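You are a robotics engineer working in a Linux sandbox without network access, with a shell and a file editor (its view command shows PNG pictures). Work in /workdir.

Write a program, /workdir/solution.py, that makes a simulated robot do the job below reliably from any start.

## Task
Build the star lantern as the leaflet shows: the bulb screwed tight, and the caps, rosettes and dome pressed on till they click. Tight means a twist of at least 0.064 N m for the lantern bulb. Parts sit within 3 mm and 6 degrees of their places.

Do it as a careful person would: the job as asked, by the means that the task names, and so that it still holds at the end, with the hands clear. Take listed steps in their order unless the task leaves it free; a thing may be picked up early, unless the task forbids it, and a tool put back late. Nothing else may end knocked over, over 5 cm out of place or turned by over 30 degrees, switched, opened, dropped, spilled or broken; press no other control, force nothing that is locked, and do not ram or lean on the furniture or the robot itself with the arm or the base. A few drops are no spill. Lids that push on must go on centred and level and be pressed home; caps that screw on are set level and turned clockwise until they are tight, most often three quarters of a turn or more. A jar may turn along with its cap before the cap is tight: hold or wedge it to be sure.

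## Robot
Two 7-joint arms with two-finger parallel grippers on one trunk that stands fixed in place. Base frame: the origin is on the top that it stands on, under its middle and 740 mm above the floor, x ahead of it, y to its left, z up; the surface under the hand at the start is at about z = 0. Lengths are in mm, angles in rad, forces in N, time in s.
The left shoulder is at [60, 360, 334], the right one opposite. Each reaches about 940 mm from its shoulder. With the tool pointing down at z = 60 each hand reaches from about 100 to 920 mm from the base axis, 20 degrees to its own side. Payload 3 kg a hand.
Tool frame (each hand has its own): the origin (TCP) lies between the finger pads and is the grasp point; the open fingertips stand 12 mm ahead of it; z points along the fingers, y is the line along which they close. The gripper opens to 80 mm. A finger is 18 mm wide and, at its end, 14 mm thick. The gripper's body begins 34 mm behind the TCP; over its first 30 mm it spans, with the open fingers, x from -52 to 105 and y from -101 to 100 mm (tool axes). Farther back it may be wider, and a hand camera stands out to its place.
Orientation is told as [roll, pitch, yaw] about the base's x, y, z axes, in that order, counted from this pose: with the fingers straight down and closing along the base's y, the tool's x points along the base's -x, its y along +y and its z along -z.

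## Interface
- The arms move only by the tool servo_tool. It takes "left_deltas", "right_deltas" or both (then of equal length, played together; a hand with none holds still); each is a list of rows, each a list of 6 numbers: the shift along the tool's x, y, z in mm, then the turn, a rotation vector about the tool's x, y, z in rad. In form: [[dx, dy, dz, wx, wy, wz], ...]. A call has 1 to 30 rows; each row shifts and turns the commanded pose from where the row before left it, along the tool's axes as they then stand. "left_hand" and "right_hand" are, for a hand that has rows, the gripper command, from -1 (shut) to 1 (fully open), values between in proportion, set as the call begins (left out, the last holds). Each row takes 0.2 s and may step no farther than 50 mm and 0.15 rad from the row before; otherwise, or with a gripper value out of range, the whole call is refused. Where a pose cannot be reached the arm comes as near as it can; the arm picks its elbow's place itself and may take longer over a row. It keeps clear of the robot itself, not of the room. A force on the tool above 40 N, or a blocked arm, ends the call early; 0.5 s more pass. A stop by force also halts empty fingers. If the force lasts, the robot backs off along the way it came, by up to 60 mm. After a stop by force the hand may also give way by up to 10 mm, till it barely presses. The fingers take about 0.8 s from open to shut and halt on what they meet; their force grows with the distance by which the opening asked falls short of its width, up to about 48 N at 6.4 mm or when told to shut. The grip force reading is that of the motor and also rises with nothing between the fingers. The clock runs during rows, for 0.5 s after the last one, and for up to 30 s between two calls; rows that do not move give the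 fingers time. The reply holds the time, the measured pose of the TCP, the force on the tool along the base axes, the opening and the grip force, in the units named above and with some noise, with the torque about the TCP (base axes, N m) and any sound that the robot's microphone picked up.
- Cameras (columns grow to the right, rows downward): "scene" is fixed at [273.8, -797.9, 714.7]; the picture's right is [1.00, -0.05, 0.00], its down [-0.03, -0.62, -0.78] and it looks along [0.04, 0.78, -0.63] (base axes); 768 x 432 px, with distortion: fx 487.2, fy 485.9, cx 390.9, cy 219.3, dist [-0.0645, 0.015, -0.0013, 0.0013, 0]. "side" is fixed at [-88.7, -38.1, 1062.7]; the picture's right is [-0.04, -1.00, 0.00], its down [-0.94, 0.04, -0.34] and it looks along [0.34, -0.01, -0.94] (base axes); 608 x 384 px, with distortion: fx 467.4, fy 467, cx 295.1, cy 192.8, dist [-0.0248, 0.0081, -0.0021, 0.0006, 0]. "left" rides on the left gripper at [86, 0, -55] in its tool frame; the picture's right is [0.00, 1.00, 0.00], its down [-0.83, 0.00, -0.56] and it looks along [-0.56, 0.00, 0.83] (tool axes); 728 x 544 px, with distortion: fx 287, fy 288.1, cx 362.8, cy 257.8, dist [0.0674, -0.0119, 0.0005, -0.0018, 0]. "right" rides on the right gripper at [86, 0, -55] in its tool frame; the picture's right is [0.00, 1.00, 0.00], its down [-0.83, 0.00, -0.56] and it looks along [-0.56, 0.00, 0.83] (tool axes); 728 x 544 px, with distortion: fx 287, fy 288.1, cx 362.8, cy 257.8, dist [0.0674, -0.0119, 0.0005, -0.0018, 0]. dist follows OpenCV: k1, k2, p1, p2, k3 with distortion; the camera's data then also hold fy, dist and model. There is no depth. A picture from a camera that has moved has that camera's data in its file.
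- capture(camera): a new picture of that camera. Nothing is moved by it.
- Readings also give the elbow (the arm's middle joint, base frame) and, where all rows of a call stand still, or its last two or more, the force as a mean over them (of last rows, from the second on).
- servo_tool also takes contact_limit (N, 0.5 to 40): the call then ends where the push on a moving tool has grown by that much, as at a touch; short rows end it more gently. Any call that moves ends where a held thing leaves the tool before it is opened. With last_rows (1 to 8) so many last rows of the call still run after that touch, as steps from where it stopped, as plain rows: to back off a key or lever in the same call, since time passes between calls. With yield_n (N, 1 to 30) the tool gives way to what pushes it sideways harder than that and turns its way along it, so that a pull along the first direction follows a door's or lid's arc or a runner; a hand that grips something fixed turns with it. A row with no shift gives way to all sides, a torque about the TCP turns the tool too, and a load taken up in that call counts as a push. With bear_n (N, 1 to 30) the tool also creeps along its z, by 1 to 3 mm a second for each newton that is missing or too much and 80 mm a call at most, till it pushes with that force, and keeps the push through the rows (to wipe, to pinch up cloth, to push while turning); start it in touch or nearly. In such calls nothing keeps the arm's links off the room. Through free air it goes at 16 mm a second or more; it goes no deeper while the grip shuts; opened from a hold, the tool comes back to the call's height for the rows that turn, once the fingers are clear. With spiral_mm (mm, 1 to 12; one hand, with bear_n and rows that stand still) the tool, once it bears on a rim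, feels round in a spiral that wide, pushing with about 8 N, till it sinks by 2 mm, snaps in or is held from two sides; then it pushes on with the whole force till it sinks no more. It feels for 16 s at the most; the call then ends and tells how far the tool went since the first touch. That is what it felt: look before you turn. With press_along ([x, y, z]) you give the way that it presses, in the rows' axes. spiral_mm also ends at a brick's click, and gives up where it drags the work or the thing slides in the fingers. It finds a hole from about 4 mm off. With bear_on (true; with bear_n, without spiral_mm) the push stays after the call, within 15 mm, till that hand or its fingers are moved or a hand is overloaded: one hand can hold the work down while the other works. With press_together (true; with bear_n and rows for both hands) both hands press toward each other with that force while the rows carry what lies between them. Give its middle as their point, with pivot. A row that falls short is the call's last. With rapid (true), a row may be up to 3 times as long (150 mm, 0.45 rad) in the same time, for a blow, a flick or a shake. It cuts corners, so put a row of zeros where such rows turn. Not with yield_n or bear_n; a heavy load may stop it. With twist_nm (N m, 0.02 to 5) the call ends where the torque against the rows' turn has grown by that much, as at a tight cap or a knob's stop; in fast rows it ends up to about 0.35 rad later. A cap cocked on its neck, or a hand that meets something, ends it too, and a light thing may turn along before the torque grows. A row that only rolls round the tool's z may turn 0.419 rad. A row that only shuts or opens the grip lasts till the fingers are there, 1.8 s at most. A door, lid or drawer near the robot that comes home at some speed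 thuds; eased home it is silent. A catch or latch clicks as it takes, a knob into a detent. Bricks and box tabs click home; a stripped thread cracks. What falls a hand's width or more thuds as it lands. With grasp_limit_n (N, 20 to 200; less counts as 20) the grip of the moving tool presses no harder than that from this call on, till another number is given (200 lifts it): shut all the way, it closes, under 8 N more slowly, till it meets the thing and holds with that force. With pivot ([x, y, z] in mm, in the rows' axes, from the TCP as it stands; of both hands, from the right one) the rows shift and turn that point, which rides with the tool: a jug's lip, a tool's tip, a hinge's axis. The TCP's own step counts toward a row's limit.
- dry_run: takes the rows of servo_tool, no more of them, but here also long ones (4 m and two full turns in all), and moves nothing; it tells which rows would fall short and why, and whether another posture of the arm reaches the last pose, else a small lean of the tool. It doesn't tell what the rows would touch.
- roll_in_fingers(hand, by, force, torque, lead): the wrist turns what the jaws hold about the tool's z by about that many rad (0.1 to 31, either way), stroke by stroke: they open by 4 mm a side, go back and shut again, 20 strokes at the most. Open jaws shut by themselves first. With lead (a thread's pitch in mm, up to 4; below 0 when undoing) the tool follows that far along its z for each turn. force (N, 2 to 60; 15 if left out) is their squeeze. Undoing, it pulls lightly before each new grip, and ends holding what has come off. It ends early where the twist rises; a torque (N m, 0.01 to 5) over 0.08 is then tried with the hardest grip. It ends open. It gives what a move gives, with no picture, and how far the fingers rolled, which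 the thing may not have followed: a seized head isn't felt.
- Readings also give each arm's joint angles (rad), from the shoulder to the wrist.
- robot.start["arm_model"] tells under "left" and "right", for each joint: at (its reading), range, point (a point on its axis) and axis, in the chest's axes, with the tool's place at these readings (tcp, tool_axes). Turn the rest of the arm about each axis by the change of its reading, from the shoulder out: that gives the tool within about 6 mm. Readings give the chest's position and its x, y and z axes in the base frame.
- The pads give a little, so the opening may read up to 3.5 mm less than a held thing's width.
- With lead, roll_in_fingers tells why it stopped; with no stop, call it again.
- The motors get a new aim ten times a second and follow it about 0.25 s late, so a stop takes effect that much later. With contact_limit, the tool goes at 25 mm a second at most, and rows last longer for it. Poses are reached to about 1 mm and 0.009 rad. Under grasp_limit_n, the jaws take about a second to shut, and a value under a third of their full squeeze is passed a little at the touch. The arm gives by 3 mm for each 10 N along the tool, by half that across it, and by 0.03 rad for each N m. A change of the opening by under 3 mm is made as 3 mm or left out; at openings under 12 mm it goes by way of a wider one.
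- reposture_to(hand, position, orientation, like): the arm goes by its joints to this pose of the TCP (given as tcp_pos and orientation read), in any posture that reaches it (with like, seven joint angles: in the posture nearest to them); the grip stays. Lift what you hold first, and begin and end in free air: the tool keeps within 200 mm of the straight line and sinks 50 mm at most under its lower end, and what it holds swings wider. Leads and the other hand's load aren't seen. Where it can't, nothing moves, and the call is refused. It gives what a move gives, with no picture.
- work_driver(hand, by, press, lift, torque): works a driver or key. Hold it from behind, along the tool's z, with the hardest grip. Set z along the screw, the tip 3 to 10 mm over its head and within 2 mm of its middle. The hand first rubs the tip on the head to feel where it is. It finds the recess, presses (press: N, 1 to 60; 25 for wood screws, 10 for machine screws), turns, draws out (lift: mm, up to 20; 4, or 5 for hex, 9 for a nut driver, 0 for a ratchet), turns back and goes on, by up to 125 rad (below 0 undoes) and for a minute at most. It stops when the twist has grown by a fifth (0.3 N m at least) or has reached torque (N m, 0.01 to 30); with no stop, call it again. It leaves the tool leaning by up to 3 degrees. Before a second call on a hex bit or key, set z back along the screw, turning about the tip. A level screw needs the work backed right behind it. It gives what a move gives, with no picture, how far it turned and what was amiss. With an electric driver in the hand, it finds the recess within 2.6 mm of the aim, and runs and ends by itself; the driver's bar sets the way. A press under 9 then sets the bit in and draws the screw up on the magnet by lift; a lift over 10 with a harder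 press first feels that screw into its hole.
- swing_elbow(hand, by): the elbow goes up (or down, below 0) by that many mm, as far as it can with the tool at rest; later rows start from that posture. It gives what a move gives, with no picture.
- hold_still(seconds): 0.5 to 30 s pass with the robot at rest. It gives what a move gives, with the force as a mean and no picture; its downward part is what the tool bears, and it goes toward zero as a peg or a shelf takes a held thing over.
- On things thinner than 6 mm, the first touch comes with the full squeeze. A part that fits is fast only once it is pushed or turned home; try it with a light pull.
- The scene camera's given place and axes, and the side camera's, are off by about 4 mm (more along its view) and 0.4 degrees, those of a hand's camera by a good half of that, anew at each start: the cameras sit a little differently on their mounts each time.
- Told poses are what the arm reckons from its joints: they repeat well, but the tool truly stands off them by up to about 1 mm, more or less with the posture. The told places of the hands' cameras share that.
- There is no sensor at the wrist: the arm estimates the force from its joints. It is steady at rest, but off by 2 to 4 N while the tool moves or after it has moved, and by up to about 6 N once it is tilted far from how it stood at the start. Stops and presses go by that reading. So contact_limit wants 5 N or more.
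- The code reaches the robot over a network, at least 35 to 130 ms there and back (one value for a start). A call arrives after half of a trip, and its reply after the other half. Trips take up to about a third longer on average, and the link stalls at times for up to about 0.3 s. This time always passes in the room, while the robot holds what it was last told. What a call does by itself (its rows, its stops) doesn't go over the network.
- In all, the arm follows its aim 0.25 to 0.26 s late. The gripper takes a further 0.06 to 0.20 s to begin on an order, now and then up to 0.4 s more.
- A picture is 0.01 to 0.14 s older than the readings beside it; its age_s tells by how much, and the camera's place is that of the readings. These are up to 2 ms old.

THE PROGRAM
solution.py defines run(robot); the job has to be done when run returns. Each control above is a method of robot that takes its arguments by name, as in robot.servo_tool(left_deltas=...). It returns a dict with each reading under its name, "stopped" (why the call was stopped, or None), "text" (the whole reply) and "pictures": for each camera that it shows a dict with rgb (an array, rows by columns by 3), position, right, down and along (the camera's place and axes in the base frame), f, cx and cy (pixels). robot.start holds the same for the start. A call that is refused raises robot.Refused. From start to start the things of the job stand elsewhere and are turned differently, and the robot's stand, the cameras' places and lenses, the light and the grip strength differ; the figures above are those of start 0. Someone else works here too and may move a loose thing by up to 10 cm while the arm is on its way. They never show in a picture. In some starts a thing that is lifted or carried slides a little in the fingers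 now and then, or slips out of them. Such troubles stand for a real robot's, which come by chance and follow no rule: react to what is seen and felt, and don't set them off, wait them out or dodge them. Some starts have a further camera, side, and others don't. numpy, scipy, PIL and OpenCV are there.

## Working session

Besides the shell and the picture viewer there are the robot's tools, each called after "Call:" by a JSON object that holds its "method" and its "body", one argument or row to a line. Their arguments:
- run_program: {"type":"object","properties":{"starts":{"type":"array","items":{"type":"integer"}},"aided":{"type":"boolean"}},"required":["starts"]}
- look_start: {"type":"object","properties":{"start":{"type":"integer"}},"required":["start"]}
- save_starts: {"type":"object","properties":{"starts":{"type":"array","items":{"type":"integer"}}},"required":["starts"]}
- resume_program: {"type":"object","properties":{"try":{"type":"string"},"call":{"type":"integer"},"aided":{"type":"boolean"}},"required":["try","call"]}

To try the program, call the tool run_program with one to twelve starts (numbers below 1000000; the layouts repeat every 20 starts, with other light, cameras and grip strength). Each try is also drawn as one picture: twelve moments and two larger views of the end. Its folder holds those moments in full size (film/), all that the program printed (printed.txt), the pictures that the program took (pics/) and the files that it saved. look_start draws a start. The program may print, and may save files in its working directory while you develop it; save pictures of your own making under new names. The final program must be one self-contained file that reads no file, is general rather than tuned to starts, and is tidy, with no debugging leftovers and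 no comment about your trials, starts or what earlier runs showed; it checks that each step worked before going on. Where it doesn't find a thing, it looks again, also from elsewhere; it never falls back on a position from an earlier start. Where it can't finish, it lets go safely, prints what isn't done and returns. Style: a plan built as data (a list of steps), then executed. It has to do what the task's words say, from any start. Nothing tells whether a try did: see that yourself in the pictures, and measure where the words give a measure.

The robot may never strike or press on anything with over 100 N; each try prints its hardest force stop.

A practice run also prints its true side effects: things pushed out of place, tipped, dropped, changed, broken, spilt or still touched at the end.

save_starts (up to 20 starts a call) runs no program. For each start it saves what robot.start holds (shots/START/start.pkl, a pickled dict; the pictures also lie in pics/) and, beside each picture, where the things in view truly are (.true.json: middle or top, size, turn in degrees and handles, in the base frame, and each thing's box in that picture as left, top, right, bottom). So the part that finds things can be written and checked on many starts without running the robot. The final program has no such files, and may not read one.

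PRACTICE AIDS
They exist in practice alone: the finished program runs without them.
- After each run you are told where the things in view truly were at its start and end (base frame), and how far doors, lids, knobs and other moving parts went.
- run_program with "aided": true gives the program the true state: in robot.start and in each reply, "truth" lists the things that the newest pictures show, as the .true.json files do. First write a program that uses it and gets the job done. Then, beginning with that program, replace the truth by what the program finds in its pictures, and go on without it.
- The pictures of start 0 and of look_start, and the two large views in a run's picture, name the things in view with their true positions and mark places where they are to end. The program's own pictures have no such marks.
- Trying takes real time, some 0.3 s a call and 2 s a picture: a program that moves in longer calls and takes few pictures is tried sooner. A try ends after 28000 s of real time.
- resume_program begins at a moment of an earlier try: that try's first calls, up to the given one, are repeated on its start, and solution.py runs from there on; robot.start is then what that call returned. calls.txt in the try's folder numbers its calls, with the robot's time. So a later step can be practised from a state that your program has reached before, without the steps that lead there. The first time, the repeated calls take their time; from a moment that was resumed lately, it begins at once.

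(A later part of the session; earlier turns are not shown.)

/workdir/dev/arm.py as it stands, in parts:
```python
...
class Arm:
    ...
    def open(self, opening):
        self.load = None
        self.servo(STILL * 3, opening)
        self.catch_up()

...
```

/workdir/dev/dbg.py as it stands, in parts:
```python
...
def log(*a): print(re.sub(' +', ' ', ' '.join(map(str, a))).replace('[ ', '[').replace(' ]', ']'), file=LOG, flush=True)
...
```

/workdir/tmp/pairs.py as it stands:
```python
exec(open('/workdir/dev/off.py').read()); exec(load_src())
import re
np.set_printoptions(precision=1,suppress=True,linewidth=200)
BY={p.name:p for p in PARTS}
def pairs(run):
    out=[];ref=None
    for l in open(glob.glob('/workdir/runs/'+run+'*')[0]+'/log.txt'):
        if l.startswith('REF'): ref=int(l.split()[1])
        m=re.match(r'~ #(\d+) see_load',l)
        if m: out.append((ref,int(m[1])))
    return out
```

```bash
cd /workdir && cat dev/job.py
```

```text
# --------------------------------------------------------------------------- the job

# seat: the part's pose on the frame. clear: how far over its seat it is free of everything.
# side: the arm that fetches it. fasten: what is done once it has been lowered to its seat.
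Step = namedtuple("Step", "name part seat clear side fasten")

ATTEMPTS = 10
LEANS = np.radians([0, 12, 22, 30, 36, 42, 48])
STEEPEST_SEATING = np.radians(37)
MARGIN_COSTS = {2: 1.2, 5: .4, 9: 0}
FINGER_PLAY = 11


class Job:
    """The two arms and what is known about the table."""

    def __init__(self, robot):
        self.robot = robot
        self.arms = {side: Arm(robot, side) for side in ("right", "left")}
        self.frame = self.ground = None
        self.leaflet, self.loose, self.done, self.failed_grasps = [], [], [], []

    # What is where

    def lantern(self):
        """The frame with the parts that are on it."""
        solids = FRAME + [solid for step in self.done for solid in placed(step.part.shape, step.seat)]
        return placed(solids, self.frame)

    def scenery(self):
        return self.lantern() + placed(LOOP, self.frame) + self.leaflet

    def solids(self, *left_out):
        """All that stands on the table, without the loose parts at these poses."""
        return self.scenery() + [solid for part, pose in self.loose if not any(pose is other for other in left_out)
                                 for solid in placed(part.shape, pose)]

    def obstacles(self, *left_out):
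        return Obstacles(self.ground, self.solids(*left_out) + POST)

    def follow_frame(self, view, hiding=(), search=False):
        """Brings the frame's pose up to date. With search, it may have been moved far."""
        pose = fit_frame([view], self.frame, self.lantern()[len(FRAME):] + list(hiding))
        if pose is None and search:
            pose = find_frame(view, hiding)
            if pose is not None:
                turned = turn_to_loop([view], pose)
                change = yaw_of(self.frame) - yaw_of(pose)
                pose = pose @ upright(0, 0, 0, change - wrap(change, TURN / 5)) if turned is None else turned
        if pose is not None:
            self.frame = pose
        return pose is not None

    @staticmethod
    def lookouts(arm):
        """Aims from which the camera looks straight down, first on the arm's own tray."""
        places = ((420, 280, 0), (400, 60, 0), (400, 470, 0), (520, 330, .3), (330, 160, -.7))
        return [np.array([x, arm.sign * y, 300, arm.sign * yaw, .6]) for x, y, yaw in places]

    def survey(self, arm, lookout):
        """Looks at the table. Returns whether the frame was seen, and the loose parts that were."""
        self.travel(arm, lookout, opening=None if arm.load else 80)
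        view = arm.look()
        frame_seen = self.follow_frame(view, arm.carried(), search=True)
        self.ground = Ground(view, self.scenery() + arm.carried())
        found = find_parts(view, self.ground, self.scenery() + arm.carried())
        self.loose = found + [(part, pose) for part, pose in self.loose if not self.ground.seen[cell_of(pose[:2, 3])]
                              and all(norm(pose[:2, 3] - other[:2, 3]) > 20 for _, other in found)]
        return frame_seen, found

    def get_bearings(self):
        """Finds the frame, its loop and the leaflet."""
        for arm in self.arms.values():
            arm.go([np.r_[arm.aim[:2], 350, arm.aim[3:]]])
        self.park(self.arms["left"])
        views = []
        for lookouts in zip(*(self.lookouts(arm) for arm in self.arms.values())):
            for arm, lookout in zip(self.arms.values(), lookouts):
                arm.go([lookout], opening=80)
                arm.balance_colours()
                views.append(arm.look())
                self.park(arm)
            for view in views[::-1]:
                pose = find_frame(view)
                self.frame = None if pose is None else turn_to_loop(views, pose)
                if self.frame is not None:
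                    self.leaflet = find_leaflet(views, self.frame)
                    self.ground = Ground(view, self.scenery())
                    return
        raise Setback("the frame and its loop weren't found")

    def calibrate(self, arm):
        """Learns how the camera sits on the hand by looking at the frame from several sides."""
        views = []
        for lookout in self.lookouts(arm):
            if self.survey(arm, lookout)[0]:
                break
        middle = self.frame[:2, 3]
        aims = [[*middle + (60, 0), 250, 0, .3]]
        aims += [[*middle + polar(30, yaw), 115, yaw, 0] for yaw in np.array([0, -1.3, -2.6]) * arm.sign]
        for aim in map(arm.outward, np.array(aims)):
            way = self.route(arm, self.obstacles(), hand_points(80), arm.aim, aim)
            if way and arm.reaches(way):
                arm.go(way)
                views.append(arm.look())
        if len(views) < 2:
            raise Setback("the frame can't be looked at closely")
        flat = upright(*middle, 0, yaw_of(self.frame))
        found = fit(views, FRAME, flat, (5, 5, 0, .003, .003, .1), self.lantern()[len(FRAME):],
                    (9, 9, 6, 4, 3, 3), (3, 3, 3, .005, .005, .005))
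        if found.share < .65:
            raise Setback("the frame didn't look the same from all sides")
        self.frame, arm.mount, arm.calibrated = found.pose, found.mount, True

    # Getting about

    @staticmethod
    def route(arm, obstacles, points, start, goal):
        """The lowest clear way up from start, across, and down to goal. None if there is none."""
        for height in (70, 95, 120, 160, 220, 300):
            first, last = (arm.outward(np.r_[aim[:2], max(aim[2], height), aim[3:]]) for aim in (start, goal))
            across = [arm.outward(aim) for aim in line(first, last)]
            ends = line(start, first, 10) + line(last, goal, 10)
            fine = [aim for pair in zip([first] + across, across) for aim in line(*pair, 12, .08)]
            if obstacles.margin(points, fine, headroom=8) >= 9 and obstacles.margin(points, ends):
                return [first, *across, goal]
        return None

    def travel(self, arm, goal, obstacles=None, opening=None):
        points = hand_points(max(opening or 0, arm.opening), arm.load)
        way = self.route(arm, obstacles or self.obstacles(), points, arm.aim, goal)
        arm.go(way or [arm.outward(np.r_[aim[:2], 320, aim[3:]]) for aim in (arm.aim, goal)] + [goal], opening=opening)

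    def park(self, arm):
        goal = np.array([340, arm.sign * 570, 330, 0, 0])
        if norm(arm.aim - goal) > 10:
            if arm.aim[2] < 280:
                self.travel(arm, goal)
            else:
                arm.go([arm.outward(aim) for aim in line(arm.aim, goal)])

    # Choosing a grasp

    @staticmethod
    def grasps(arm, part, pose, obstacles):
        """Aims at which the hand can grip a part, as (cost, aim)."""
        points, choices = hand_points(part.width + FINGER_PLAY), []
        for lean in LEANS[:1] if part is BULB else LEANS:
            for yaw in np.arange(0, TURN - .01, TURN / (10 if part is ROSETTE else 20)):
                place = pose[:3, 3] + (0, 0, part.tips + tip_drop(lean))
                aim = arm.aim_for(aim_pose([*place, yaw_of(pose) + yaw, lean]))
                if arm.may_reach(aim) and (lean == 0 or abs(arm.twist(aim)) < 1.25):
                    margin = obstacles.margin(points, [aim])
                    if margin:
                        cramped = max(0, 225 - arm.stretch(aim)) / 20
                        choices.append((3 * lean + .25 * abs(arm.twist(aim)) + MARGIN_COSTS[margin] + cramped, aim))
        return choices

    def seatings(self, arm, step, hold, obstacles):
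        """Aims at which a part held so lies on its seat, the best first."""
        points, choices = hand_points(step.part.width + FINGER_PLAY), []
        for yaw in np.arange(step.part.turns) * TURN / step.part.turns:
            aim = arm.aim_for(self.frame @ step.seat @ upright(0, 0, 0, yaw) @ inv(hold))
            natural = aim[4] < .15 or aim[4] < STEEPEST_SEATING and abs(arm.twist(aim)) < 1.25
            if natural and arm.may_reach(aim) and arm.stretch(raised(aim, step.clear)) > 225:
                margin = obstacles.margin(points, [aim], headroom=.5)
                if margin:
                    choices.append((.25 * abs(arm.twist(aim)) + MARGIN_COSTS[margin], aim))
        return sorted(choices, key=lambda choice: choice[0])

    def choose_grasp(self, arm, part, pose, obstacles, step=None):
        """The best grasp with its way there: if possible, one from which the step's seat can be reached."""
        choices = []
        for cost, aim in self.grasps(arm, part, pose, obstacles):
            cost += sum(norm(aim[:3] - other[:3]) < 20 and norm(aim[3:] - other[3:]) < .4 for other in self.failed_grasps)
            choices.append((cost + 4, aim, False))
            seatings = self.seatings(arm, step, inv(aim_pose(aim)) @ pose, obstacles) if step else []
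            choices += [(cost + more, aim, True) for more, _ in seatings[:1]]
        points, out_of_reach = hand_points(part.width + FINGER_PLAY), []
        for _, aim, to_seat in sorted(choices, key=lambda choice: choice[0]):
            if len(out_of_reach) < 40 and not any(aim is other for other in out_of_reach):
                hover = raised(aim, part.top - part.tips + 6)
                outlook = arm.outward(np.r_[hover[:2] + polar(50 * (aim[4] < .3), aim[3]), 105, aim[3:]])
                ways = [self.route(arm, obstacles, points, *ends) for ends in ((arm.aim, outlook), (outlook, hover))]
                inward = np.r_[polar(-5, arm.azimuth(aim)), 0, 0, 0]
                if not (all(ways) and arm.reaches(*ways, [hover + inward], [aim + inward])):
                    out_of_reach.append(aim)
                elif not to_seat or self.way_to_seat(arm, step, Load(part, inv(aim_pose(aim)) @ pose), hover, obstacles):
                    return aim, ways
        return None

    def way_to_seat(self, arm, step, load, start, obstacles):
        """A way from start to just over the step's seat for a hand with that load. None if there is none."""
        for _, aim in self.seatings(arm, step, load.pose, obstacles)[:6]:
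            way = self.route(arm, obstacles, hand_points(load.part.width, load), start, raised(aim, step.clear))
            if way and arm.reaches(way, [aim]):
                return way
        return None

    # Handling parts

    def find(self, arm, part):
        """The poses of the loose parts of a kind, the easiest to reach first."""
        for lookout in self.lookouts(arm):
            poses = [pose for other, pose in self.survey(arm, lookout)[1] if other is part]
            if poses:
                return sorted(poses, key=lambda pose: -norm(pose[:2, 3] - arm.shoulder[:2]))
        raise Setback("no %s was found" % part.name)

    def pick(self, arm, part, pose, grasp, ways):
        """Takes a part, after two closer looks on the way to it."""
        self.loose = [found for found in self.loose if found[1] is not pose]
        others, hand, views = self.solids(), inv(pose) @ aim_pose(grasp), []

        def look_again(guess, reaches):
            views.append(arm.look())
            found = fit(views, part.shape, guess, (6, 6, 1, 0, 0, .1 * (part.turns < 20)), others, reaches)
            if found.share < .5 or coverage(views[-1], part.shape, found.pose, part.paint, others)[0] < .5 * (part.paint != WHITE):
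                raise Setback("the %s isn't where it was" % part.name)
            return found.pose

        arm.go(ways[0], opening=part.width + FINGER_PLAY)
        pose = look_again(pose, WIDE_REACHES)
        correction = arm.aim_for(pose @ hand) - grasp
        arm.go([aim + correction for aim in ways[1]], stride=20)
        pose = look_again(pose, WIDE_REACHES[1:])
        grasp = arm.aim_for(pose @ hand)
        self.failed_grasps.append(grasp)
        arm.go([np.r_[grasp[:2], arm.aim[2], grasp[3:]]])
        if arm.lower(grasp[2]) > 2:
            raise Setback("the fingers met something beside the %s" % part.name)
        arm.shut(part.squeeze)
        if abs(arm.opening - part.width) > 3.5:
            raise Setback("the fingers didn't close on the %s" % part.name)
        hold = inv(arm.pose) @ pose
        hold[1, 3] = 0
        arm.load = Load(part, hold)
        arm.go([raised(arm.aim, part.top - part.tips + 6)], stride=10)
        self.failed_grasps.pop()

    def set_down(self, arm):
        """Puts the load on bare table, where the hand can take it again from straight above."""
        part, hold = arm.load
        obstacles, points = self.obstacles(), hand_points(part.width + FINGER_PLAY)
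        room = cv2.distanceTransform(self.ground.bare.astype(np.uint8), cv2.DIST_L2, 5)
        spots = (np.argwhere(room[::10, ::10] > 25) * 10)[:, ::-1] + MAP_CORNER
        spots = spots[np.abs(norm(spots - arm.shoulder[:2], axis=1) - 440) < 130]
        for spot in sorted(spots, key=lambda spot: norm(spot - arm.aim[:2]) - 8 * min(room[cell_of(spot)], 60))[:60]:
            yaw = yaw_of(arm.pose @ hold) + arm.azimuth(spot) - arm.aim[3]
            aim = arm.aim_for(upright(*spot, 0, yaw) @ inv(hold))
            hover = raised(aim, part.top + 6)
            if obstacles.margin(points, [aim]) >= 9 and obstacles.margin(points, [np.r_[aim[:4], 0]]) >= 9:
                way = self.route(arm, obstacles, hand_points(part.width, arm.load), arm.aim, hover)
                if way and arm.reaches(way, [aim]):
                    arm.go(way)
                    arm.lower(aim[2] - 4, limit=6, stride=2)
                    self.release(arm, part)
                    return
        raise Setback("there is no room to put the %s down" % part.name)

    @staticmethod
    def release(arm, part):
        arm.open(part.width + FINGER_PLAY)
        arm.go([raised(arm.aim, part.top - part.tips + 8)], stride=10)

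    def fetch(self, arm, step):
        """Takes a part for the step. A neighbour that is in the hand's way is first put aside."""
        poses = self.find(arm, step.part)
        for pose in poses:
            choice = self.choose_grasp(arm, step.part, pose, self.obstacles(pose), step)
            if choice:
                return self.pick(arm, step.part, pose, *choice)
        neighbours = sorted(self.loose, key=lambda found: norm(found[1][:2, 3] - poses[0][:2, 3]))
        for part, pose in neighbours[1:5]:
            if self.choose_grasp(arm, step.part, poses[0], self.obstacles(poses[0], pose)):
                choice = self.choose_grasp(arm, part, pose, self.obstacles(pose))
                if choice:
                    self.pick(arm, part, pose, *choice)
                    return self.set_down(arm)
        raise Setback("the %s can't be gripped where it is" % step.part.name)

    def see_load(self, arm, view):
        """Measures how the load sits in the fingers, which let it slide but not move along their closing."""
        part, pose = arm.load.part, arm.pose @ arm.load.pose
        grip = upright(*pose[:2, 3], arm.aim[2] - 5, arm.aim[3])
        slack = (1.5, .2, 1.5, .002, .02, .05 * (part.turns < 20))
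        found = fit([view], placed(part.shape, inv(grip) @ pose), grip, slack, self.lantern(), WIDE_REACHES)
        if False:
            arm.load = Load(part, inv(arm.pose) @ found.pose @ inv(grip) @ pose)

    def seat_aim(self, arm, step):
        """The aim nearest to the hand's yaw at which the load lies on its seat."""
        turns = np.arange(step.part.turns) * TURN / step.part.turns
        aims = [arm.aim_for(self.frame @ step.seat @ upright(0, 0, 0, yaw) @ inv(arm.load.pose)) for yaw in turns]
        return min(aims, key=lambda aim: abs(aim[3] - arm.aim[3]))

    def bring(self, arm, step):
        """Carries the load over its seat. False if the seat can't be reached with this grip."""
        way = self.way_to_seat(arm, step, arm.load, arm.aim, self.obstacles())
        if way:
            arm.go(way)
        return bool(way)

    def insert(self, arm, step):
        """Lines the load up by sight and lowers it onto its seat."""
        view = arm.look()
        if not self.follow_frame(view, arm.carried()):
            raise Setback("the frame isn't where it was")
        self.see_load(arm, view)
        goal = self.seat_aim(arm, step)
        arm.go([raised(goal, step.clear)])
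        arm.lower(goal[2] - 2, stride=2)

    def height_on_seat(self, arm, step):
        """How far the load stands above its seat. Makes sure by sight that it is in line with the seat."""
        if not self.follow_frame(arm.look(), arm.carried()):
            raise Setback("the frame isn't where it was")
        offset = (inv(self.frame @ step.seat) @ arm.pose @ arm.load.pose)[:3, 3]
        if norm(offset[:2]) > 3:
            raise Setback("the %s missed its seat" % step.name)
        return offset[2]

    def feel_top(self, arm, step, opening=0):
        """Touches the top of the step's part with the fingertips. Returns how much too high it stands."""
        seat = self.frame @ step.seat
        obstacles, points = self.obstacles(), hand_points(opening)
        aims = [arm.aim_for(aim_pose([*seat[:2, 3], seat[2, 3] + step.part.top + 12.3, arm.aim[3] + turn, 0]))
                for turn in (0, .6, -.6, 1.2, -1.2, 1.8, -1.8)]
        for aim in aims:
            if arm.may_reach(aim) and obstacles.margin(points, [raised(aim, 10)]):
                arm.go([np.r_[arm.aim[:2], max(arm.aim[2], aim[2] + 16), arm.aim[3:]], raised(aim, 16)])
                arm.servo(STILL * 5, opening, grasp_limit_n=20)
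                return arm.lower(aim[2] - 4, limit=6, stride=1.5) - 4
        raise Setback("the top of the %s can't be reached" % step.name)

    # Fastening

    def screw(self, arm, step):
        """Turns the bulb in until it is tight."""
        if self.height_on_seat(arm, step) > 10:
            raise Setback("the bulb stands on the socket's rim")
        arm.open(step.part.width + 8)
        if not any(arm.roll(9, BULB_TORQUE) for _ in range(4)):
            raise Setback("the bulb doesn't get tight")
        self.release(arm, step.part)
        self.follow_frame(arm.look(), placed(step.part.shape, self.frame @ step.seat))
        if abs(self.feel_top(arm, step)) > 2.5:
            raise Setback("the bulb isn't down in its socket")
        arm.go([raised(arm.aim, 15)])

    def settle(self, arm, step):
        """Works a star point down between the ribs of its cell."""
        height = self.height_on_seat(arm, step)
        if height > 20:
            raise Setback("the %s stands on top of its peg" % step.name)
        for _ in range(3):
            if height > 2.5:
                arm.wiggle()
                height = self.height_on_seat(arm, step)
        if height > 2.5:
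            raise Setback("the %s rests on the ribs" % step.name)
        self.release(arm, step.part)

    def click(self, arm, step):
        """Presses a part home, first in the grip and then, if need be, with the fingertips."""
        seat_z = (self.frame @ step.seat)[2, 3]
        if arm.clicks == 0:
            self.height_on_seat(arm, step)
            arm.press(24, seat_z + step.part.tips + tip_drop(arm.aim[4]) - 2.5)
        self.release(arm, step.part)
        for force in (30, 45):
            if arm.clicks == 0:
                self.feel_top(arm, step)
                arm.press(force, seat_z + step.part.top + 12 - 3)
                arm.go([raised(arm.aim, 15)])
        if arm.clicks == 0:
            raise Setback("the %s didn't click" % step.name)

    # Carrying out the plan

    def attempt(self, arm, step):
        """One go at a step. False if it only put a part down in a better place."""
        if not arm.calibrated:
            self.calibrate(arm)
        if arm.load:
            self.survey(arm, self.lookouts(arm)[0])
        else:
            self.fetch(arm, step)
        if not arm.load:
            return False
        if arm.load.part is not step.part or not self.bring(arm, step):
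            self.set_down(arm)
            return False
        arm.clicks = 0
        self.insert(arm, step)
        step.fasten(self, arm, step)
        return True

    def back_off(self, arm):
        """Gets the hand away from whatever it was doing."""
        if not arm.load:
            arm.open(min(80, arm.opening + FINGER_PLAY))
        arm.move([raised(arm.aim, 15), arm.outward(raised(arm.aim, 60))], stride=15)

    def carry_out(self, step):
        arm = self.arms[step.side]
        for other in self.arms.values():
            if other is not arm:
                self.park(other)
        self.failed_grasps = []
        for _ in range(ATTEMPTS):
            try:
                if self.attempt(arm, step):
                    self.done.append(step)
                    return True
            except Setback as setback:
                print("%s: %s" % (step.name, setback))
                self.back_off(arm)
        return False


def make_plan():
    """The leaflet's steps, in its order."""
    def on_peg(radius, fifths, z, yaw=0.0):
        return upright(0, 0, 0, fifths * TURN / 5) @ upright(radius, 0, z, yaw)

    plan = [Step("bulb", BULB, upright(0, 0, FLOOR_Z), 32, "right", Job.screw)]
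    plan += [Step(POINTS[k].name, POINTS[k], on_peg(TALL_PEG_RADIUS, k, FLOOR_Z), 35, "left", Job.settle)
             for k in (0, 2, 4, 3, 1)]
    plan += [Step("cap %d" % (k + 1), CAP, on_peg(TALL_PEG_RADIUS, k, FLOOR_Z + 20), 15, "right", Job.click)
             for k in range(5)]
    plan += [Step("rosette %d" % (k + 1), ROSETTE, on_peg(SHORT_PEG_RADIUS, k + .5, FLOOR_Z, TURN / 20), 17, "right",
                  Job.click) for k in range(5)]
    return plan + [Step("dome", DOME, upright(0, 0, FLOOR_Z), 43, "left", Job.click)]


def run(robot):
    plan, job = make_plan(), Job(robot)
    try:
        job.get_bearings()
        for step in plan:
            if not job.carry_out(step):
                break
        for arm in job.arms.values():
            job.park(arm)
    except Setback as setback:
        print(setback)
    missing = [step.name for step in plan[len(job.done):]]
    print("Not done: " + ", ".join(missing) if missing else "The lantern is built.")
```

```bash
cd /workdir && cat dev/dbg.py && cat dev/off.py dev/ed.py && cat lg.sh pv.sh
```

```text
# ---- development helpers
import pickle, re, time, traceback
LOG = open('log.txt', 'w')
np.set_printoptions(precision=2, suppress=True, linewidth=200)
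def log(*a): print(re.sub(' +', ' ', ' '.join(map(str, a))).replace('[ ', '[').replace(' ]', ']'), file=LOG, flush=True)
STD = ('time', 'left_', 'right_', 'chest', 'left joints', 'right joints', 'stops so far')
def extra(rep): return ' | '.join(l for l in rep['text'].split('\n') if not l.startswith(STD)).replace('the force on the tool changed by as much as was asked; the commanded pose now lies on the row\'s line, as far along as the tool got', 'TOUCH')
def six(T): return np.r_[T[:3, 3], np.degrees(Rotation.from_matrix(T[:3, :3]).as_rotvec())]
N = [0]
_read = Arm.read
def read(self, reply):
    _read(self, reply)
    s = self.side
    log(f". #{N[0]} {reply['time']:.1f} {s[0]} {self.aim_for(self.pose)} w{self.opening} g{reply[s+'_finger_force']} F{np.array(reply[s+'_ft_force'])} {extra(reply)}")
    return reply
Arm.read = read
_fit = fit
def fit(views, shape, pose, slack, *a, **k):
    r = _fit(views, shape, pose, slack, *a, **k)
    who = sys._getframe(1).f_code.co_name
    if who not in ('<genexpr>', 'find_parts'):
        log(f"~ #{N[0]} {who} {six(r.pose)} d{six(inv(pose) @ r.pose)} n{r.matched} s{r.share:.2f}")
    return r
import sys
def traced(name, show=lambda self, r, a: ''):
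    f = getattr(Job, name); static = isinstance(Job.__dict__[name], staticmethod)
    def g(*a, **k):
        t = time.process_time(); log('>', name, *[x.name for x in a if isinstance(x, (Step, Part))])
        try: r = f(*a, **k)
        except Setback as e: log('! SETBACK', name, e); raise
        x = show(a[0], r, a)
        if x: log('<', name, x, f'cpu{time.process_time()-t:.1f}')
        return r
    setattr(Job, name, staticmethod(g) if static else g)
traced('survey', lambda s, r, a: f"{r[0]} " + ' '.join(f"{p.name[:3]}({T[0,3]:.0f},{T[1,3]:.0f})" for p, T in r[1]))
traced('choose_grasp', lambda s, r, a: str(r and r[0]))
traced('height_on_seat', lambda s, r, a: str(six(inv(s.frame @ a[2].seat) @ a[1].pose @ a[1].load.pose)))
traced('feel_top', lambda s, r, a: f'{r:.1f}')
traced('calibrate', lambda s, r, a: f'{six(a[1].mount)}')
traced('bring', lambda s, r, a: str(r))
for n in ('pick', 'set_down', 'insert', 'screw', 'settle', 'click', 'carry_out'): traced(n)
class Counted:
    def __init__(self, robot): self._r = robot
    def __getattr__(self, n):
        f = getattr(self._r, n)
        if n in ('start', 'Refused'): return f
        def g(**k):
            N[0] += 1
            try: r = f(**k)
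            except self._r.Refused as e: log('! REFUSED', n, e); raise
            if n == 'dry_run' and 'every row' not in r['text']: log('? dry', r['text'][:140].replace('\n', ' '))
            return r
        return g
_run = run
def run(robot): _run(Counted(robot))

_shut = Arm.shut
def shut(self, squeeze):
    _shut(self, squeeze); self.look(); log('REF', N[0])
Arm.shut = shut
_look = Arm.look
def look(self):
    reply = self.robot.capture(camera=self.side)
    view = View(reply["pictures"][self.side], self.mount, placed(finger_shape(self.opening), self.pose), self.gains)
    pickle.dump(dict(gains=self.gains, side=self.side, pose=self.pose, mount=self.mount, opening=self.opening, load=self.load and (self.load.part.name, self.load.pose), truth=reply.get('truth')), open('look_%03d.pkl' % N[0], 'wb'))
    if self.load and reply.get('truth'):
        P = self.pose @ self.load.pose
        c = apply(P, np.array([[14.6 * (self.load.part.turns == 1), 0, self.load.part.top / 2]]))[0]
        T = reply['truth']; T = T['things'] if isinstance(T, dict) and 'things' in T else T
        try:
            t = min([t for t in T if 'centre' in t], key=lambda t: norm(c - t['centre']))
            if norm(c - t['centre']) < 30: log('T', N[0], t['name'], self.pose[:3, :3].T @ (t['centre'] - c), t['tilt'], t['yaw'], np.degrees(yaw_of(P)).round(1))
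        except Exception as e: log('T?', e, str(T)[:300])
    return view
Arm.look = look
import json,sys,os
import numpy as np,cv2
from PIL import Image
def pic(path):
    j=json.load(open(path+'.json')); j['rgb']=np.array(Image.open(path+'.png').convert('RGB')); return j
import glob,pickle
def looks(run):
    d=glob.glob('/workdir/runs/'+run+'*')[0]
    P=sorted(f[:-4] for f in glob.glob(d+'/pics/*.png') if not os.path.basename(f).startswith('000_'))
    P.sort(key=lambda f:int(os.path.basename(f).split('_')[0]))
    L=sorted(glob.glob(d+'/look_*.pkl'),key=lambda f:int(f[:-4].split('_')[-1]))
    assert len(P)==len(L),(len(P),len(L))
    return {int(l[:-4].split('_')[-1]):(p,l) for p,l in zip(P,L)}
def look(run,n):
    p,l=looks(run)[n]; m=pickle.load(open(l,'rb'))
    return View(pic(p),m['mount'],placed(finger_shape(m['opening']),m['pose']),m.get('gains',(1,1,1))),m
def load_src():
    return ''.join(open(f'/workdir/dev/{n}.py').read() for n in ('core','find','arm','job'))
def sub(f,a,b):
    f='/workdir/dev/'+f+'.py'
    s=open(f).read(); assert s.count(a)==1,(f,a,s.count(a)); open(f,'w').write(s.replace(a,b))
def between(f,a,b,new):
    f='/workdir/dev/'+f+'.py'
    s=open(f).read(); assert s.count(a)==1,(f,a,s.count(a)); i=s.index(a); j=s.index(b,i+1) if b else len(s); open(f,'w').write(s[:i]+new+s[j:])
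#!/bin/bash
# lg.sh run_start [from-regex] [to-regex] : condensed log   (run_start like 012_start5)
f=$(ls -d /workdir/runs/$1* | head -1)/log.txt
awk -v a="$2" -v b="$3" 'a==""||$0~a{p=1} b!=""&&p&&$0~b{exit} p' $f | grep -v "^> \(survey\|choose_grasp\|height_on\|feel_top\|bring\|insert\)" | sed 's/ cpu[0-9.]*//;s/stopped in row [0-9]* ([a-z]* hand): //'
#!/bin/bash
# pv.sh run cols scale n n n ... -> tmp/v.png montage of looks
cd /workdir; r=$1; c=$2; s=$3; shift 3
python3 - $r $c $s "$@" <<'P'
import sys; exec(open('/workdir/dev/off.py').read())
r,c,s,*ns=sys.argv[1:]; L=looks(r); c=int(c); s=float(s); ims=[]
for n in ns:
    im=cv2.imread(L[int(n)][0]+'.png'); im=cv2.resize(im,None,fx=s,fy=s,interpolation=cv2.INTER_CUBIC if s>1 else cv2.INTER_AREA)
    cv2.putText(im,n,(5,18),0,.6,(0,0,255),2); ims.append(im)
while len(ims)%c: ims.append(ims[0]*0)
cv2.imwrite('/workdir/tmp/v.png',np.vstack([np.hstack(ims[k:k+c]) for k in range(0,len(ims),c)]))
P
```

```bash
cd /workdir && ls runs/018_start16 | grep -v look_ ; ls runs/018_start16/film | head -20; ls runs | tail -30; cat runs/018_start16/printed.txt; cat tmp/t9.py | head -70
```

```text
calls.txt
film
film.png
log.txt
pics
printed.txt
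solution.py
00_0s.png
01_25s.png
02_44s.png
03_138s.png
04_190s.png
05_238s.png
06_281s.png
07_349s.png
08_436s.png
09_536s.png
10_627s.png
11_760s.png
005_start3
005_start4
006_start1
007_start1
008_start1
009_start1
010_start1
011_start1
012_start2
012_start5
012_start6
012_start7
013_start6
014_start6
015_start6
016_start2
016_start5
016_start6
016_start7
017_start2
017_start5
017_start6
018_start10
018_start11
018_start12
018_start13
018_start14
018_start16
018_start8
018_start9
orange point: the dome left the fingers
The lantern is built.
exec(open('/workdir/tmp/pairs.py').read())
def feat(v):
    L=np.log(v.rgb[180:460,220:510]+12)
    gx,gy=(cv2.Sobel(L,cv2.CV_32F,*d) for d in ((1,0),(0,1)))
    z=(gx+1j*gy); z=(z*z).sum(2); return z/(np.abs(z)+.15)
for run in sys.argv[1:]:
    out=[]
    for a,b in pairs(run):
        va,_=look(run,a); vb,m=look(run,b); part=BY[m['load'][0]]
        c=vb.paint(placed(part.shape,m['pose']@m['load'][1]))[0]
        hid=cv2.dilate((c==UNSEEN).astype(np.uint8),disc(1))>0
        mask=((cv2.dilate(((c!=BARE)&(c!=UNSEEN)).astype(np.uint8),disc(4))>0)&~hid)[180:460,220:510]
        A,B=feat(va)*mask,feat(vb)
        S=np.array([(A*np.conj(np.roll(B,-d,0))).real.sum() for d in range(-20,21)])/ (np.abs(A)**2).sum()
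        k=int(np.argmax(S[1:-1]))+1; d=k-20+.5*(S[k-1]-S[k+1])/(S[k-1]-2*S[k]+S[k+1])
        out.append(f"{part.name[:3]}{d:+.1f}"+(f"[{a},{b} {S[k]:.1f}]" if abs(d)>1.5 else ''))
    print(run,' '.join(out))
```

View /workdir/start0/pics/000_side.png

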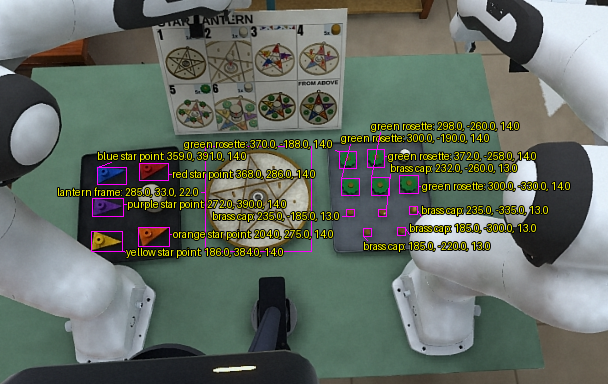

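```bash
cd /workdir && grep -n "left the" runs/018_start16/log.txt | head -3; n=$(grep -n "left the tool" runs/018_start16/log.txt | head -1 | cut -d: -f1); sed -n "$((n-12)),$((n+10))p" runs/018_start16/log.txt | cut -c1-220; grep -l "left the tool" runs/*/log.txt; cat dev/x4.py
```

```text
191:. #148 302.0 l [432.1 297.5 95.4 -0.24 0.21] w20.7 g0.0 F[-0.9 -1.2 0.6] stopped in row 5 (left hand): the held thing left the tool; the commanded pose is now the measured one
192:! SETBACK set_down the dome left the fingers
< choose_grasp [303.39 249.75 49.91 -0.52 0.21] cpu0.0
> pick dome
. #138 289.6 l [347.8 225.3 105.2 -0.52 0.21] w65.9 g0.0 F[-1.1 1.1 -0.4] 
~ #139 look_again [303.84 250.61 6.27 -0. -0. 24.46] d[0.76 0.59 2.27 -0. -0. 0.] n97 s0.95
. #140 291.7 l [303.9 250.4 79.7 -0.52 0.21] w65.9 g0.0 F[0.1 -1.7 -0.6] 
~ #141 look_again [303.6 250.83 4.74 0. 0. 24.46] d[-0.13 0.3 -1.53 0. 0. 0.] n134 s0.54
. #142 292.8 l [303.9 250.4 79.7 -0.52 0.21] w65.9 g0.0 F[0.1 -1.7 -0.6] 
. #143 296.0 l [303.4 250.6 51. -0.52 0.21] w65.9 g0.1 F[-1.6 0.4 0.3] 
. #144 298.6 l [303.3 250.6 51. -0.52 0.21] w55.4 g28.9 F[-1.7 0.4 0.3] 
REF 145
. #146 300.1 l [303.7 251. 79. -0.52 0.21] w55.4 g29.6 F[-0.5 1. -3.1] 
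> set_down
. #148 302.0 l [432.1 297.5 95.4 -0.24 0.21] w20.7 g0.0 F[-0.9 -1.2 0.6] stopped in row 5 (left hand): the held thing left the tool; the commanded pose is now the measured one
! SETBACK set_down the dome left the fingers
. #149 303.3 l [432.2 297.6 95.3 -0.24 0.21] w31.6 g0.1 F[-0.9 -1.5 0.6] 
. #150 305.3 l [432. 297.5 155.5 -0.24 0.21] w31.6 g0.1 F[-1.1 -1.3 -1.5] 
> survey
. #151 307.3 l [419.9 279.9 300.3 -0. 0.6] w80.0 g0.1 F[-0.5 1.6 -0.8] 
~ #152 fit_frame [361.91 9. -1.28 0.06 0.25 -177.04] d[0. 0.37 -1.28 -0.16 0.04 -0.05] n602 s0.88
< survey True dom(366,266) yel(225,383) ora(224,269) cpu0.5
> choose_grasp orange point orange point
? dry left hand would fall short: row 11 (row 11: the arm would meet the robot's body; short by 16.0 mm and 0.0 rad; no clear posture reaches the 
< choose_grasp [223.65 268.75 27.39 -0.45 0.52] cpu0.0
runs/018_start16/log.txt

def run(robot):
    import os
    S = int(os.getcwd().split('start')[-1])
    lo, hi = {6: (36.3, 37.5), 7: (36.3, 37.5), 2: (44, 48), 5: (48, 52)}[S]
    robot = Counted(robot); rng = np.random.default_rng(S)
    job = Job(robot); job.get_bearings(); arm = job.arms['left']; job.calibrate(arm)
    pose = job.find(arm, DOME)[0]
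    job.pick(arm, DOME, pose, *job.choose_grasp(arm, DOME, pose, job.obstacles(pose)))
    spot = np.array([520., 420.])
    arm.go([np.r_[arm.aim[:2], 130, arm.aim[3:]], np.r_[spot, 130, 0, 0], np.r_[spot, 50, 0, 0]])
    arm.lower(25, limit=6, stride=2); arm.open(66)
    def off():
        g = upright(*arm.pose[:2, 3], 0, arm.aim[3]); v = arm.look()
        a = max((_fit([v], DOME_SHAPE, g @ upright(0, y, 0), (1, 3, .3, 0, 0, 0), (), WIDE_REACHES[1:]) for y in (0, 5, -5)), key=lambda a: a.matched)
        return (inv(g) @ a.pose)[:2, 3], a.pose[:2, 3], a.share
    res = []
    for k in range(130):
        z = rng.uniform(lo, hi); yaw = np.clip(arm.aim[3] + rng.uniform(-.13, .13), -.8, .8)
        arm.go([np.r_[spot + rng.uniform(-1, 1, 2), z, yaw, 0]])
        _shut(arm, 25); w = arm.opening; z = arm.z
        arm.open(66); o, at, s = off(); stuck = bool(abs(o[1]) > 3.2)
        log('EXP', round(z, 1), w, o, round(s, 2), 'STUCK' * stuck)
        if stuck:
            res.append((k, round(z, 1)))
            for name in ('wide', 'hard', 'shake y', 'shake x', 'roll', 'rock', 'rock y', 'twist', 'shake y', 'shake x', 'roll'):
                if name == 'wide': arm.open(80); arm.open(66)
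                if name == 'hard': _shut(arm, 200); arm.open(66)
                if name == 'shake y': arm.servo([[0, 0, -1, 0, 0, 0]] + [[0, 40 * d, 0, 0, 0, 0] for d in (1, -1) * 3] + [[0, 0, 1, 0, 0, 0]] + STILL, rapid=True)
                if name == 'shake x': arm.servo([[0, 0, -1, 0, 0, 0]] + [[40 * d, 0, 0, 0, 0, 0] for d in (1, -1) * 3] + [[0, 0, 1, 0, 0, 0]] + STILL, rapid=True)
                if name == 'roll': arm.servo([[0, 0, 0, 0, 0, .4 * d] for d in (1, -1) * 3] + STILL)
                if name == 'rock': arm.servo([[0, 0, 0, 0, .03 * d, 0] for d in (1, 1, 1, -1, -1, -1, -1, -1, -1, 1, 1, 1)] + STILL); arm.catch_up()
                if name == 'rock y': arm.servo([[0, 0, 0, .03 * d, 0, 0] for d in (1, 1, 1, -1, -1, -1, -1, -1, -1, 1, 1, 1)] + STILL); arm.catch_up()
                if name == 'twist':
                    _shut(arm, 40); arm.servo([[0, 0, 0, 0, .03 * d, 0] for d in (1, 1, 1, 1, -1, -1, -1, -1)] + STILL); arm.open(66)
                o, at, s = off(); log('EXP   ', name, o, round(s, 2))
                arm.open(74); o2, at, s = off(); arm.open(66); log('EXP      ', o2, round(s, 2))
                if abs(o2[1] - o[1]) < 2: res.append(name); break
            else: break
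            o, at, s = off()
        if s < .3: break
        spot = at if stuck else arm.pose[:2, 3] * .7 + at * .3
    print(k, res)
```

```bash
cd /workdir && ./lg.sh 018_start12 "carry_out orange" "carry_out yellow" | cut -c1-200 | head -90
```

```text
> carry_out orange point
. #136 289.0 l [419.7 279.9 300.8 0. 0.6] w79.6 g0.1 F[-3.7 0.6 -0.6] 
~ #137 fit_frame [315.82 -12.77 -1.06 0.14 -0.05 -10.] d[1.24 0.36 -1.06 0.14 -0.04 0.02] n592 s0.91
< survey True dom(327,249) yel(235,370) ora(245,260)
< choose_grasp None
< choose_grasp [244.82 260.24 27. -0.34 0.38]
< choose_grasp [326.68 248.75 48.3 -0.35 -0.]
> pick dome
. #140 292.1 l [373.2 231.6 104.7 -0.36 0.] w65.5 g0.1 F[-2.4 -2. 2.3] 
~ #141 look_again [326.31 248.34 4.88 0. 0. 33.71] d[-0.53 -0.13 0.88 0. 0. 0.] n134 s0.98
. #142 296.2 l [326.2 248.8 77.6 -0.36 0.] w65.5 g0.0 F[-2.4 -1.2 0.5] 
~ #143 look_again [326.3 248.32 4.76 0. 0. 33.71] d[-0.02 -0.01 -0.11 -0. 0. -0.] n195 s0.68
. #144 297.3 l [326.3 248.7 77.6 -0.36 0.01] w65.5 g0.1 F[-2.4 -1.1 0.6] 
. #145 300.5 l [326.2 248.4 49.1 -0.36 -0.] w65.5 g0.0 F[-0.9 0.3 1.7] 
. #146 303.0 l [326.2 248.4 49.1 -0.36 -0.] w55.4 g26.0 F[-0.6 0.5 1.8] 
REF 147
. #148 304.4 l [326.2 248.5 77.5 -0.36 -0.] w55.4 g26.4 F[-2.5 -1. 0.6] 
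> set_down
. #150 306.3 l [410.1 139.4 104.9 -0.56 -0.] w55.4 g26.2 F[-3.9 -2.2 0.6] 
. #151 312.9 l [410. 140.1 45.9 -0.56 -0.] w55.4 g26.6 F[-2.8 -0.6 -0.4] 
. #152 314.1 l [409.9 139.8 44.7 -0.56 -0.] w55.4 g26.3 F[-1.9 -1.4 1.5] TOUCH
. #153 315.4 l [409.9 139.8 44.6 -0.56 -0.] w66.3 g0.0 F[-1.8 -1.2 1.3] 
. #154 317.0 l [410.4 140.3 75.2 -0.56 -0.] w66.3 g0.1 F[-2.1 -1.7 1.6] 
. #155 319.8 l [419.9 280.2 300.5 -0. 0.6] w80.1 g0.0 F[-3.8 -0.5 1.9] 
~ #156 fit_frame [315.77 -12.81 -1.07 0.17 -0.01 -9.99] d[-0.04 -0.05 -1.07 0.17 0.01 0.01] n614 s0.90
< survey True dom(411,139) yel(235,370) ora(244,260)
< choose_grasp [244.42 260.13 27. -0.34 0.38]
> pick orange point
. #159 323.0 l [270.2 244.9 105.1 -0.34 0.38] w30.7 g0.0 F[-3.3 -0.4 0.6] 
~ #160 look_again [244.66 260.83 5.91 -0. -0. -73.75] d[-0.61 0.42 1.91 -0. -0. -0.04] n72 s0.95
. #161 324.9 l [244.3 260.4 47. -0.34 0.39] w30.7 g0.0 F[-1.4 -0.5 0.7] 
~ #162 look_again [244.68 260.9 5.21 -0. -0. -74.05] d[-0.06 0.04 -0.71 -0. -0. -0.31] n124 s0.93
. #163 326.0 l [244.3 260.3 47. -0.35 0.39] w30.7 g0.0 F[-1.4 -0.1 0.7] 
. #164 328.3 l [244.7 260.1 27.9 -0.35 0.39] w30.7 g0.0 F[-3.6 -1.2 0.9] 
. #165 330.9 l [244.6 260.1 27.9 -0.35 0.39] w19.0 g31.0 F[-3.8 -1.1 1.] 
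REF 166
. #167 332.1 l [244.7 260.2 45.9 -0.35 0.39] w19.0 g31.2 F[-1.8 -2. -0.3] 
. #169 335.7 l [262.8 -38.2 69.9 -1.74 0.39] w19.0 g30.9 F[-2.2 -1.4 -0.1] 
< bring True
~ #170 fit_frame [314.7 -12.59 -0.67 -0.12 -0.08 -10.] d[-1.1 0.02 -0.67 -0.11 -0.09 -0.01] n1076 s0.87
~ #170 see_load [262.17 -41.11 62.55 -0.82 -0.69 -99.89] d[3.28 -0.08 -3.16 -0. -0.94 0.01] n29 s0.74
. #171 336.9 l [263. -38. 71.2 -1.74 0.39] w19.0 g30.8 F[-2. -1.3 0.6] 
. #172 339.3 l [262.4 -37.4 58. -1.74 0.38] w19.0 g30.5 F[-0.7 0.8 0.7] TOUCH
> settle orange point
~ #173 fit_frame [314.95 -12.55 -0.69 -0.14 -0.05 -10.01] d[0.24 0.09 -0.69 -0.13 -0.06 -0.01] n1037 s0.88
< height_on_seat [0.11 -0.61 21.47 0.31 0.16 0.11]
! SETBACK settle the orange point stands on top of its peg
. #174 341.4 l [262.5 -38.1 118.1 -1.74 0.39] w19.0 g31.1 F[-2.7 -2.4 -0.6] 
. #175 345.4 l [419.8 279.7 300.6 -0. 0.6] w19.0 g31.1 F[-2.6 -0.2 1.2] 
~ #176 fit_frame [315.58 -12.62 -1.37 0.17 -0.05 -9.94] d[0.64 0.04 -1.37 0.17 -0.03 0.07] n599 s0.90
< survey True dom(411,140) yel(235,370)
. #178 349.9 l [262.8 -39.1 71. -1.74 0.39] w19.0 g31.2 F[-2.5 -1.3 1.4] 
< bring True
~ #179 fit_frame [314.58 -12.58 -0.6 -0.1 -0.08 -10.02] d[-0.99 -0.13 -0.6 -0.09 -0.09 -0.08] n1103 s0.88
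~ #179 see_load [262.13 -42.18 61.51 -0.94 -0.78 -99.21] d[3.46 -0.09 -4.26 -0.01 -1.08 0.64] n33 s0.85
. #180 351.1 l [263. -38.8 71.1 -1.74 0.38] w19.0 g30.6 F[-2.6 -2.2 0.9] 
. #181 355.5 l [262.7 -37.5 37.5 -1.74 0.38] w19.0 g30.8 F[-1.9 -1.7 1.8] TOUCH
> settle orange point
~ #182 fit_frame [314.72 -12.92 -0.75 -0.13 -0.05 -9.89] d[0.19 -0.31 -0.75 -0.12 -0.06 0.13] n893 s0.83
< height_on_seat [-0.51 -0.81 1.04 0.27 0.19 -0.18]
. #183 357.1 l [262.6 -37.5 37.4 -1.74 0.38] w31.2 g0.0 F[-2.2 -2.4 1.2] 
. #184 358.2 l [262.8 -37.2 57. -1.74 0.38] w31.2 g0.0 F[0.4 -2.7 -1.3] 
```

```bash
cd /workdir && python3 - <<'E'
import re,glob,collections
H=collections.defaultdict(list); C=collections.Counter(); P=collections.defaultdict(list)
for f in sorted(glob.glob('runs/01[678]_*/log.txt')):
    cur=None
    for l in open(f):
        m=re.match(r'> (screw|settle|click) (\S+)',l)
        if m: cur=m.group(2) if m.group(1)!='settle' else 'point'; C[cur]+=1; first=True
        m=re.match(r'< height_on_seat \[(\S+) (\S+) (\S+)',l)
        if m: H[cur].append(('' if first else '>')+'%.1f'%float(m.group(3))); first=False
        m=re.match(r'< feel_top (\S+)',l)
        if m: P[cur].append(m.group(1))
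for k in H: print(k,C[k],len(H[k]),' '.join(H[k]),'\n   feel',P[k])
E
grep -h "spiral" runs/*/log.txt runs/*/printed.txt | head -3; ./lg.sh 018_start12 "carry_out cap 2" "carry_out cap 3" | cut -c1-170 | tail -22
```

```text
bulb 8 8 5.5 5.8 6.1 5.0 5.3 7.5 5.7 5.9 
   feel ['0.0', '-0.5', '0.0', '-0.4', '-0.4', '-0.4', '-0.1', '-0.2']
point 41 46 0.3 -0.2 -0.5 1.4 -0.2 -0.4 -0.6 0.2 1.8 -1.5 -0.0 -0.0 0.6 21.5 1.0 -0.5 0.1 19.1 >-1.5 0.6 0.5 6.6 >-1.4 -0.1 0.5 -0.2 1.4 -0.7 -0.2 -0.6 0.7 -1.1 2.2 -0.5 5.2 >4.0 >2.1 -0.9 1.5 1.0 0.0 -0.2 -0.6 1.8 2.8 >1.6 
   feel []
cap 40 40 0.5 0.6 3.6 1.4 1.3 1.1 1.2 1.1 1.2 0.9 0.7 0.7 0.5 1.3 1.4 0.9 0.9 1.4 1.4 1.6 0.6 0.2 0.9 1.3 0.9 0.8 0.3 0.8 0.8 0.7 1.1 1.4 0.8 1.9 1.6 2.3 0.5 0.6 1.0 1.3 
   feel ['1.1', '1.0', '1.1', '1.1']
rosette 40 22 0.8 -0.0 0.3 1.3 0.7 0.6 0.8 0.7 0.8 0.6 0.9 0.9 -0.1 0.8 -0.0 0.3 0.3 1.3 0.8 0.8 0.3 3.8 
   feel []
dome 8 8 1.5 1.9 1.1 1.1 1.3 2.6 0.8 2.0 
   feel ['0.9']
. #257 463.8 r [270.6 -305. 41.1 0.17 0.38] w26.3 g0.0 F[0. -2.2 -0.6] 
~ #258 look_again [270.32 -305.02 3.66 -0. 0. 171.7] d[-0.21 -0.01 -0.23 0. 0. -0.] n52 s0.90
. #259 464.9 r [270.7 -304.9 41.1 0.17 0.38] w26.3 g0.0 F[0.1 -2.1 -0.5] 
. #260 467.3 r [270.6 -304.8 21.4 0.17 0.38] w26.3 g0.1 F[0.5 1.1 0.1] 
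. #261 469.6 r [270.6 -304.8 21.3 0.17 0.39] w14.8 g44.8 F[0.4 1.4 -0.9] 
REF 262
. #263 470.8 r [270.6 -304.7 40.7 0.17 0.39] w14.8 g45.0 F[1.1 -0.7 -1.3] 
. #265 474.3 r [339.5 39.7 68.7 1.09 0.38] w14.8 g45.6 F[1.3 0.6 -0.2] 
< bring True
~ #266 fit_frame [314.93 -11.61 -0.39 0.09 0.21 -9.67] d[1.94 0.58 -0.39 0.07 0.22 0.02] n993 s0.81
~ #266 see_load [339.71 40.07 63.99 0.01 -0.01 62.29] d[0.67 0.01 0.52 0. -0.01 0.] n3 s1.00
. #267 475.4 r [341.9 39.8 67.7 1.09 0.39] w14.8 g44.8 F[0.4 1.3 -0.6] 
. #268 478.0 r [342.1 39.2 52.6 1.09 0.39] w14.8 g45.0 F[0.5 -1.4 1.8] TOUCH
> click cap 2
~ #269 fit_frame [314.89 -11.79 -0.19 0.05 0.28 -9.7] d[-0.01 -0.19 -0.19 0.03 0.28 -0.03] n1056 s0.88
< height_on_seat [-0.42 -0.28 0.71 -0.38 0.8 162.12]
. #270 479.1 r [342.3 39.3 52.5 1.09 0.39] w14.8 g45.4 F[0.2 -1.6 3.8] 
. #271 480.0 r [342.5 39.4 52.4 1.09 0.39] w14.8 g45.1 F[-0.8 -3.1 9.7] 
. #272 481.0 r [342.7 39.2 51.1 1.09 0.39] w14.8 g45.1 F[-2.1 -5.3 11.7] heard: snap
. #273 481.9 r [342.7 39.1 51.1 1.09 0.39] w14.8 g45.2 F[0.1 -2.3 5.] 
. #274 483.7 r [342.6 39.1 51. 1.09 0.39] w26.8 g0.1 F[0.7 -1. 1.1] 
. #275 485.1 r [342.1 39.6 72. 1.09 0.39] w26.8 g0.0 F[2.2 -1.2 -0.2] 
```

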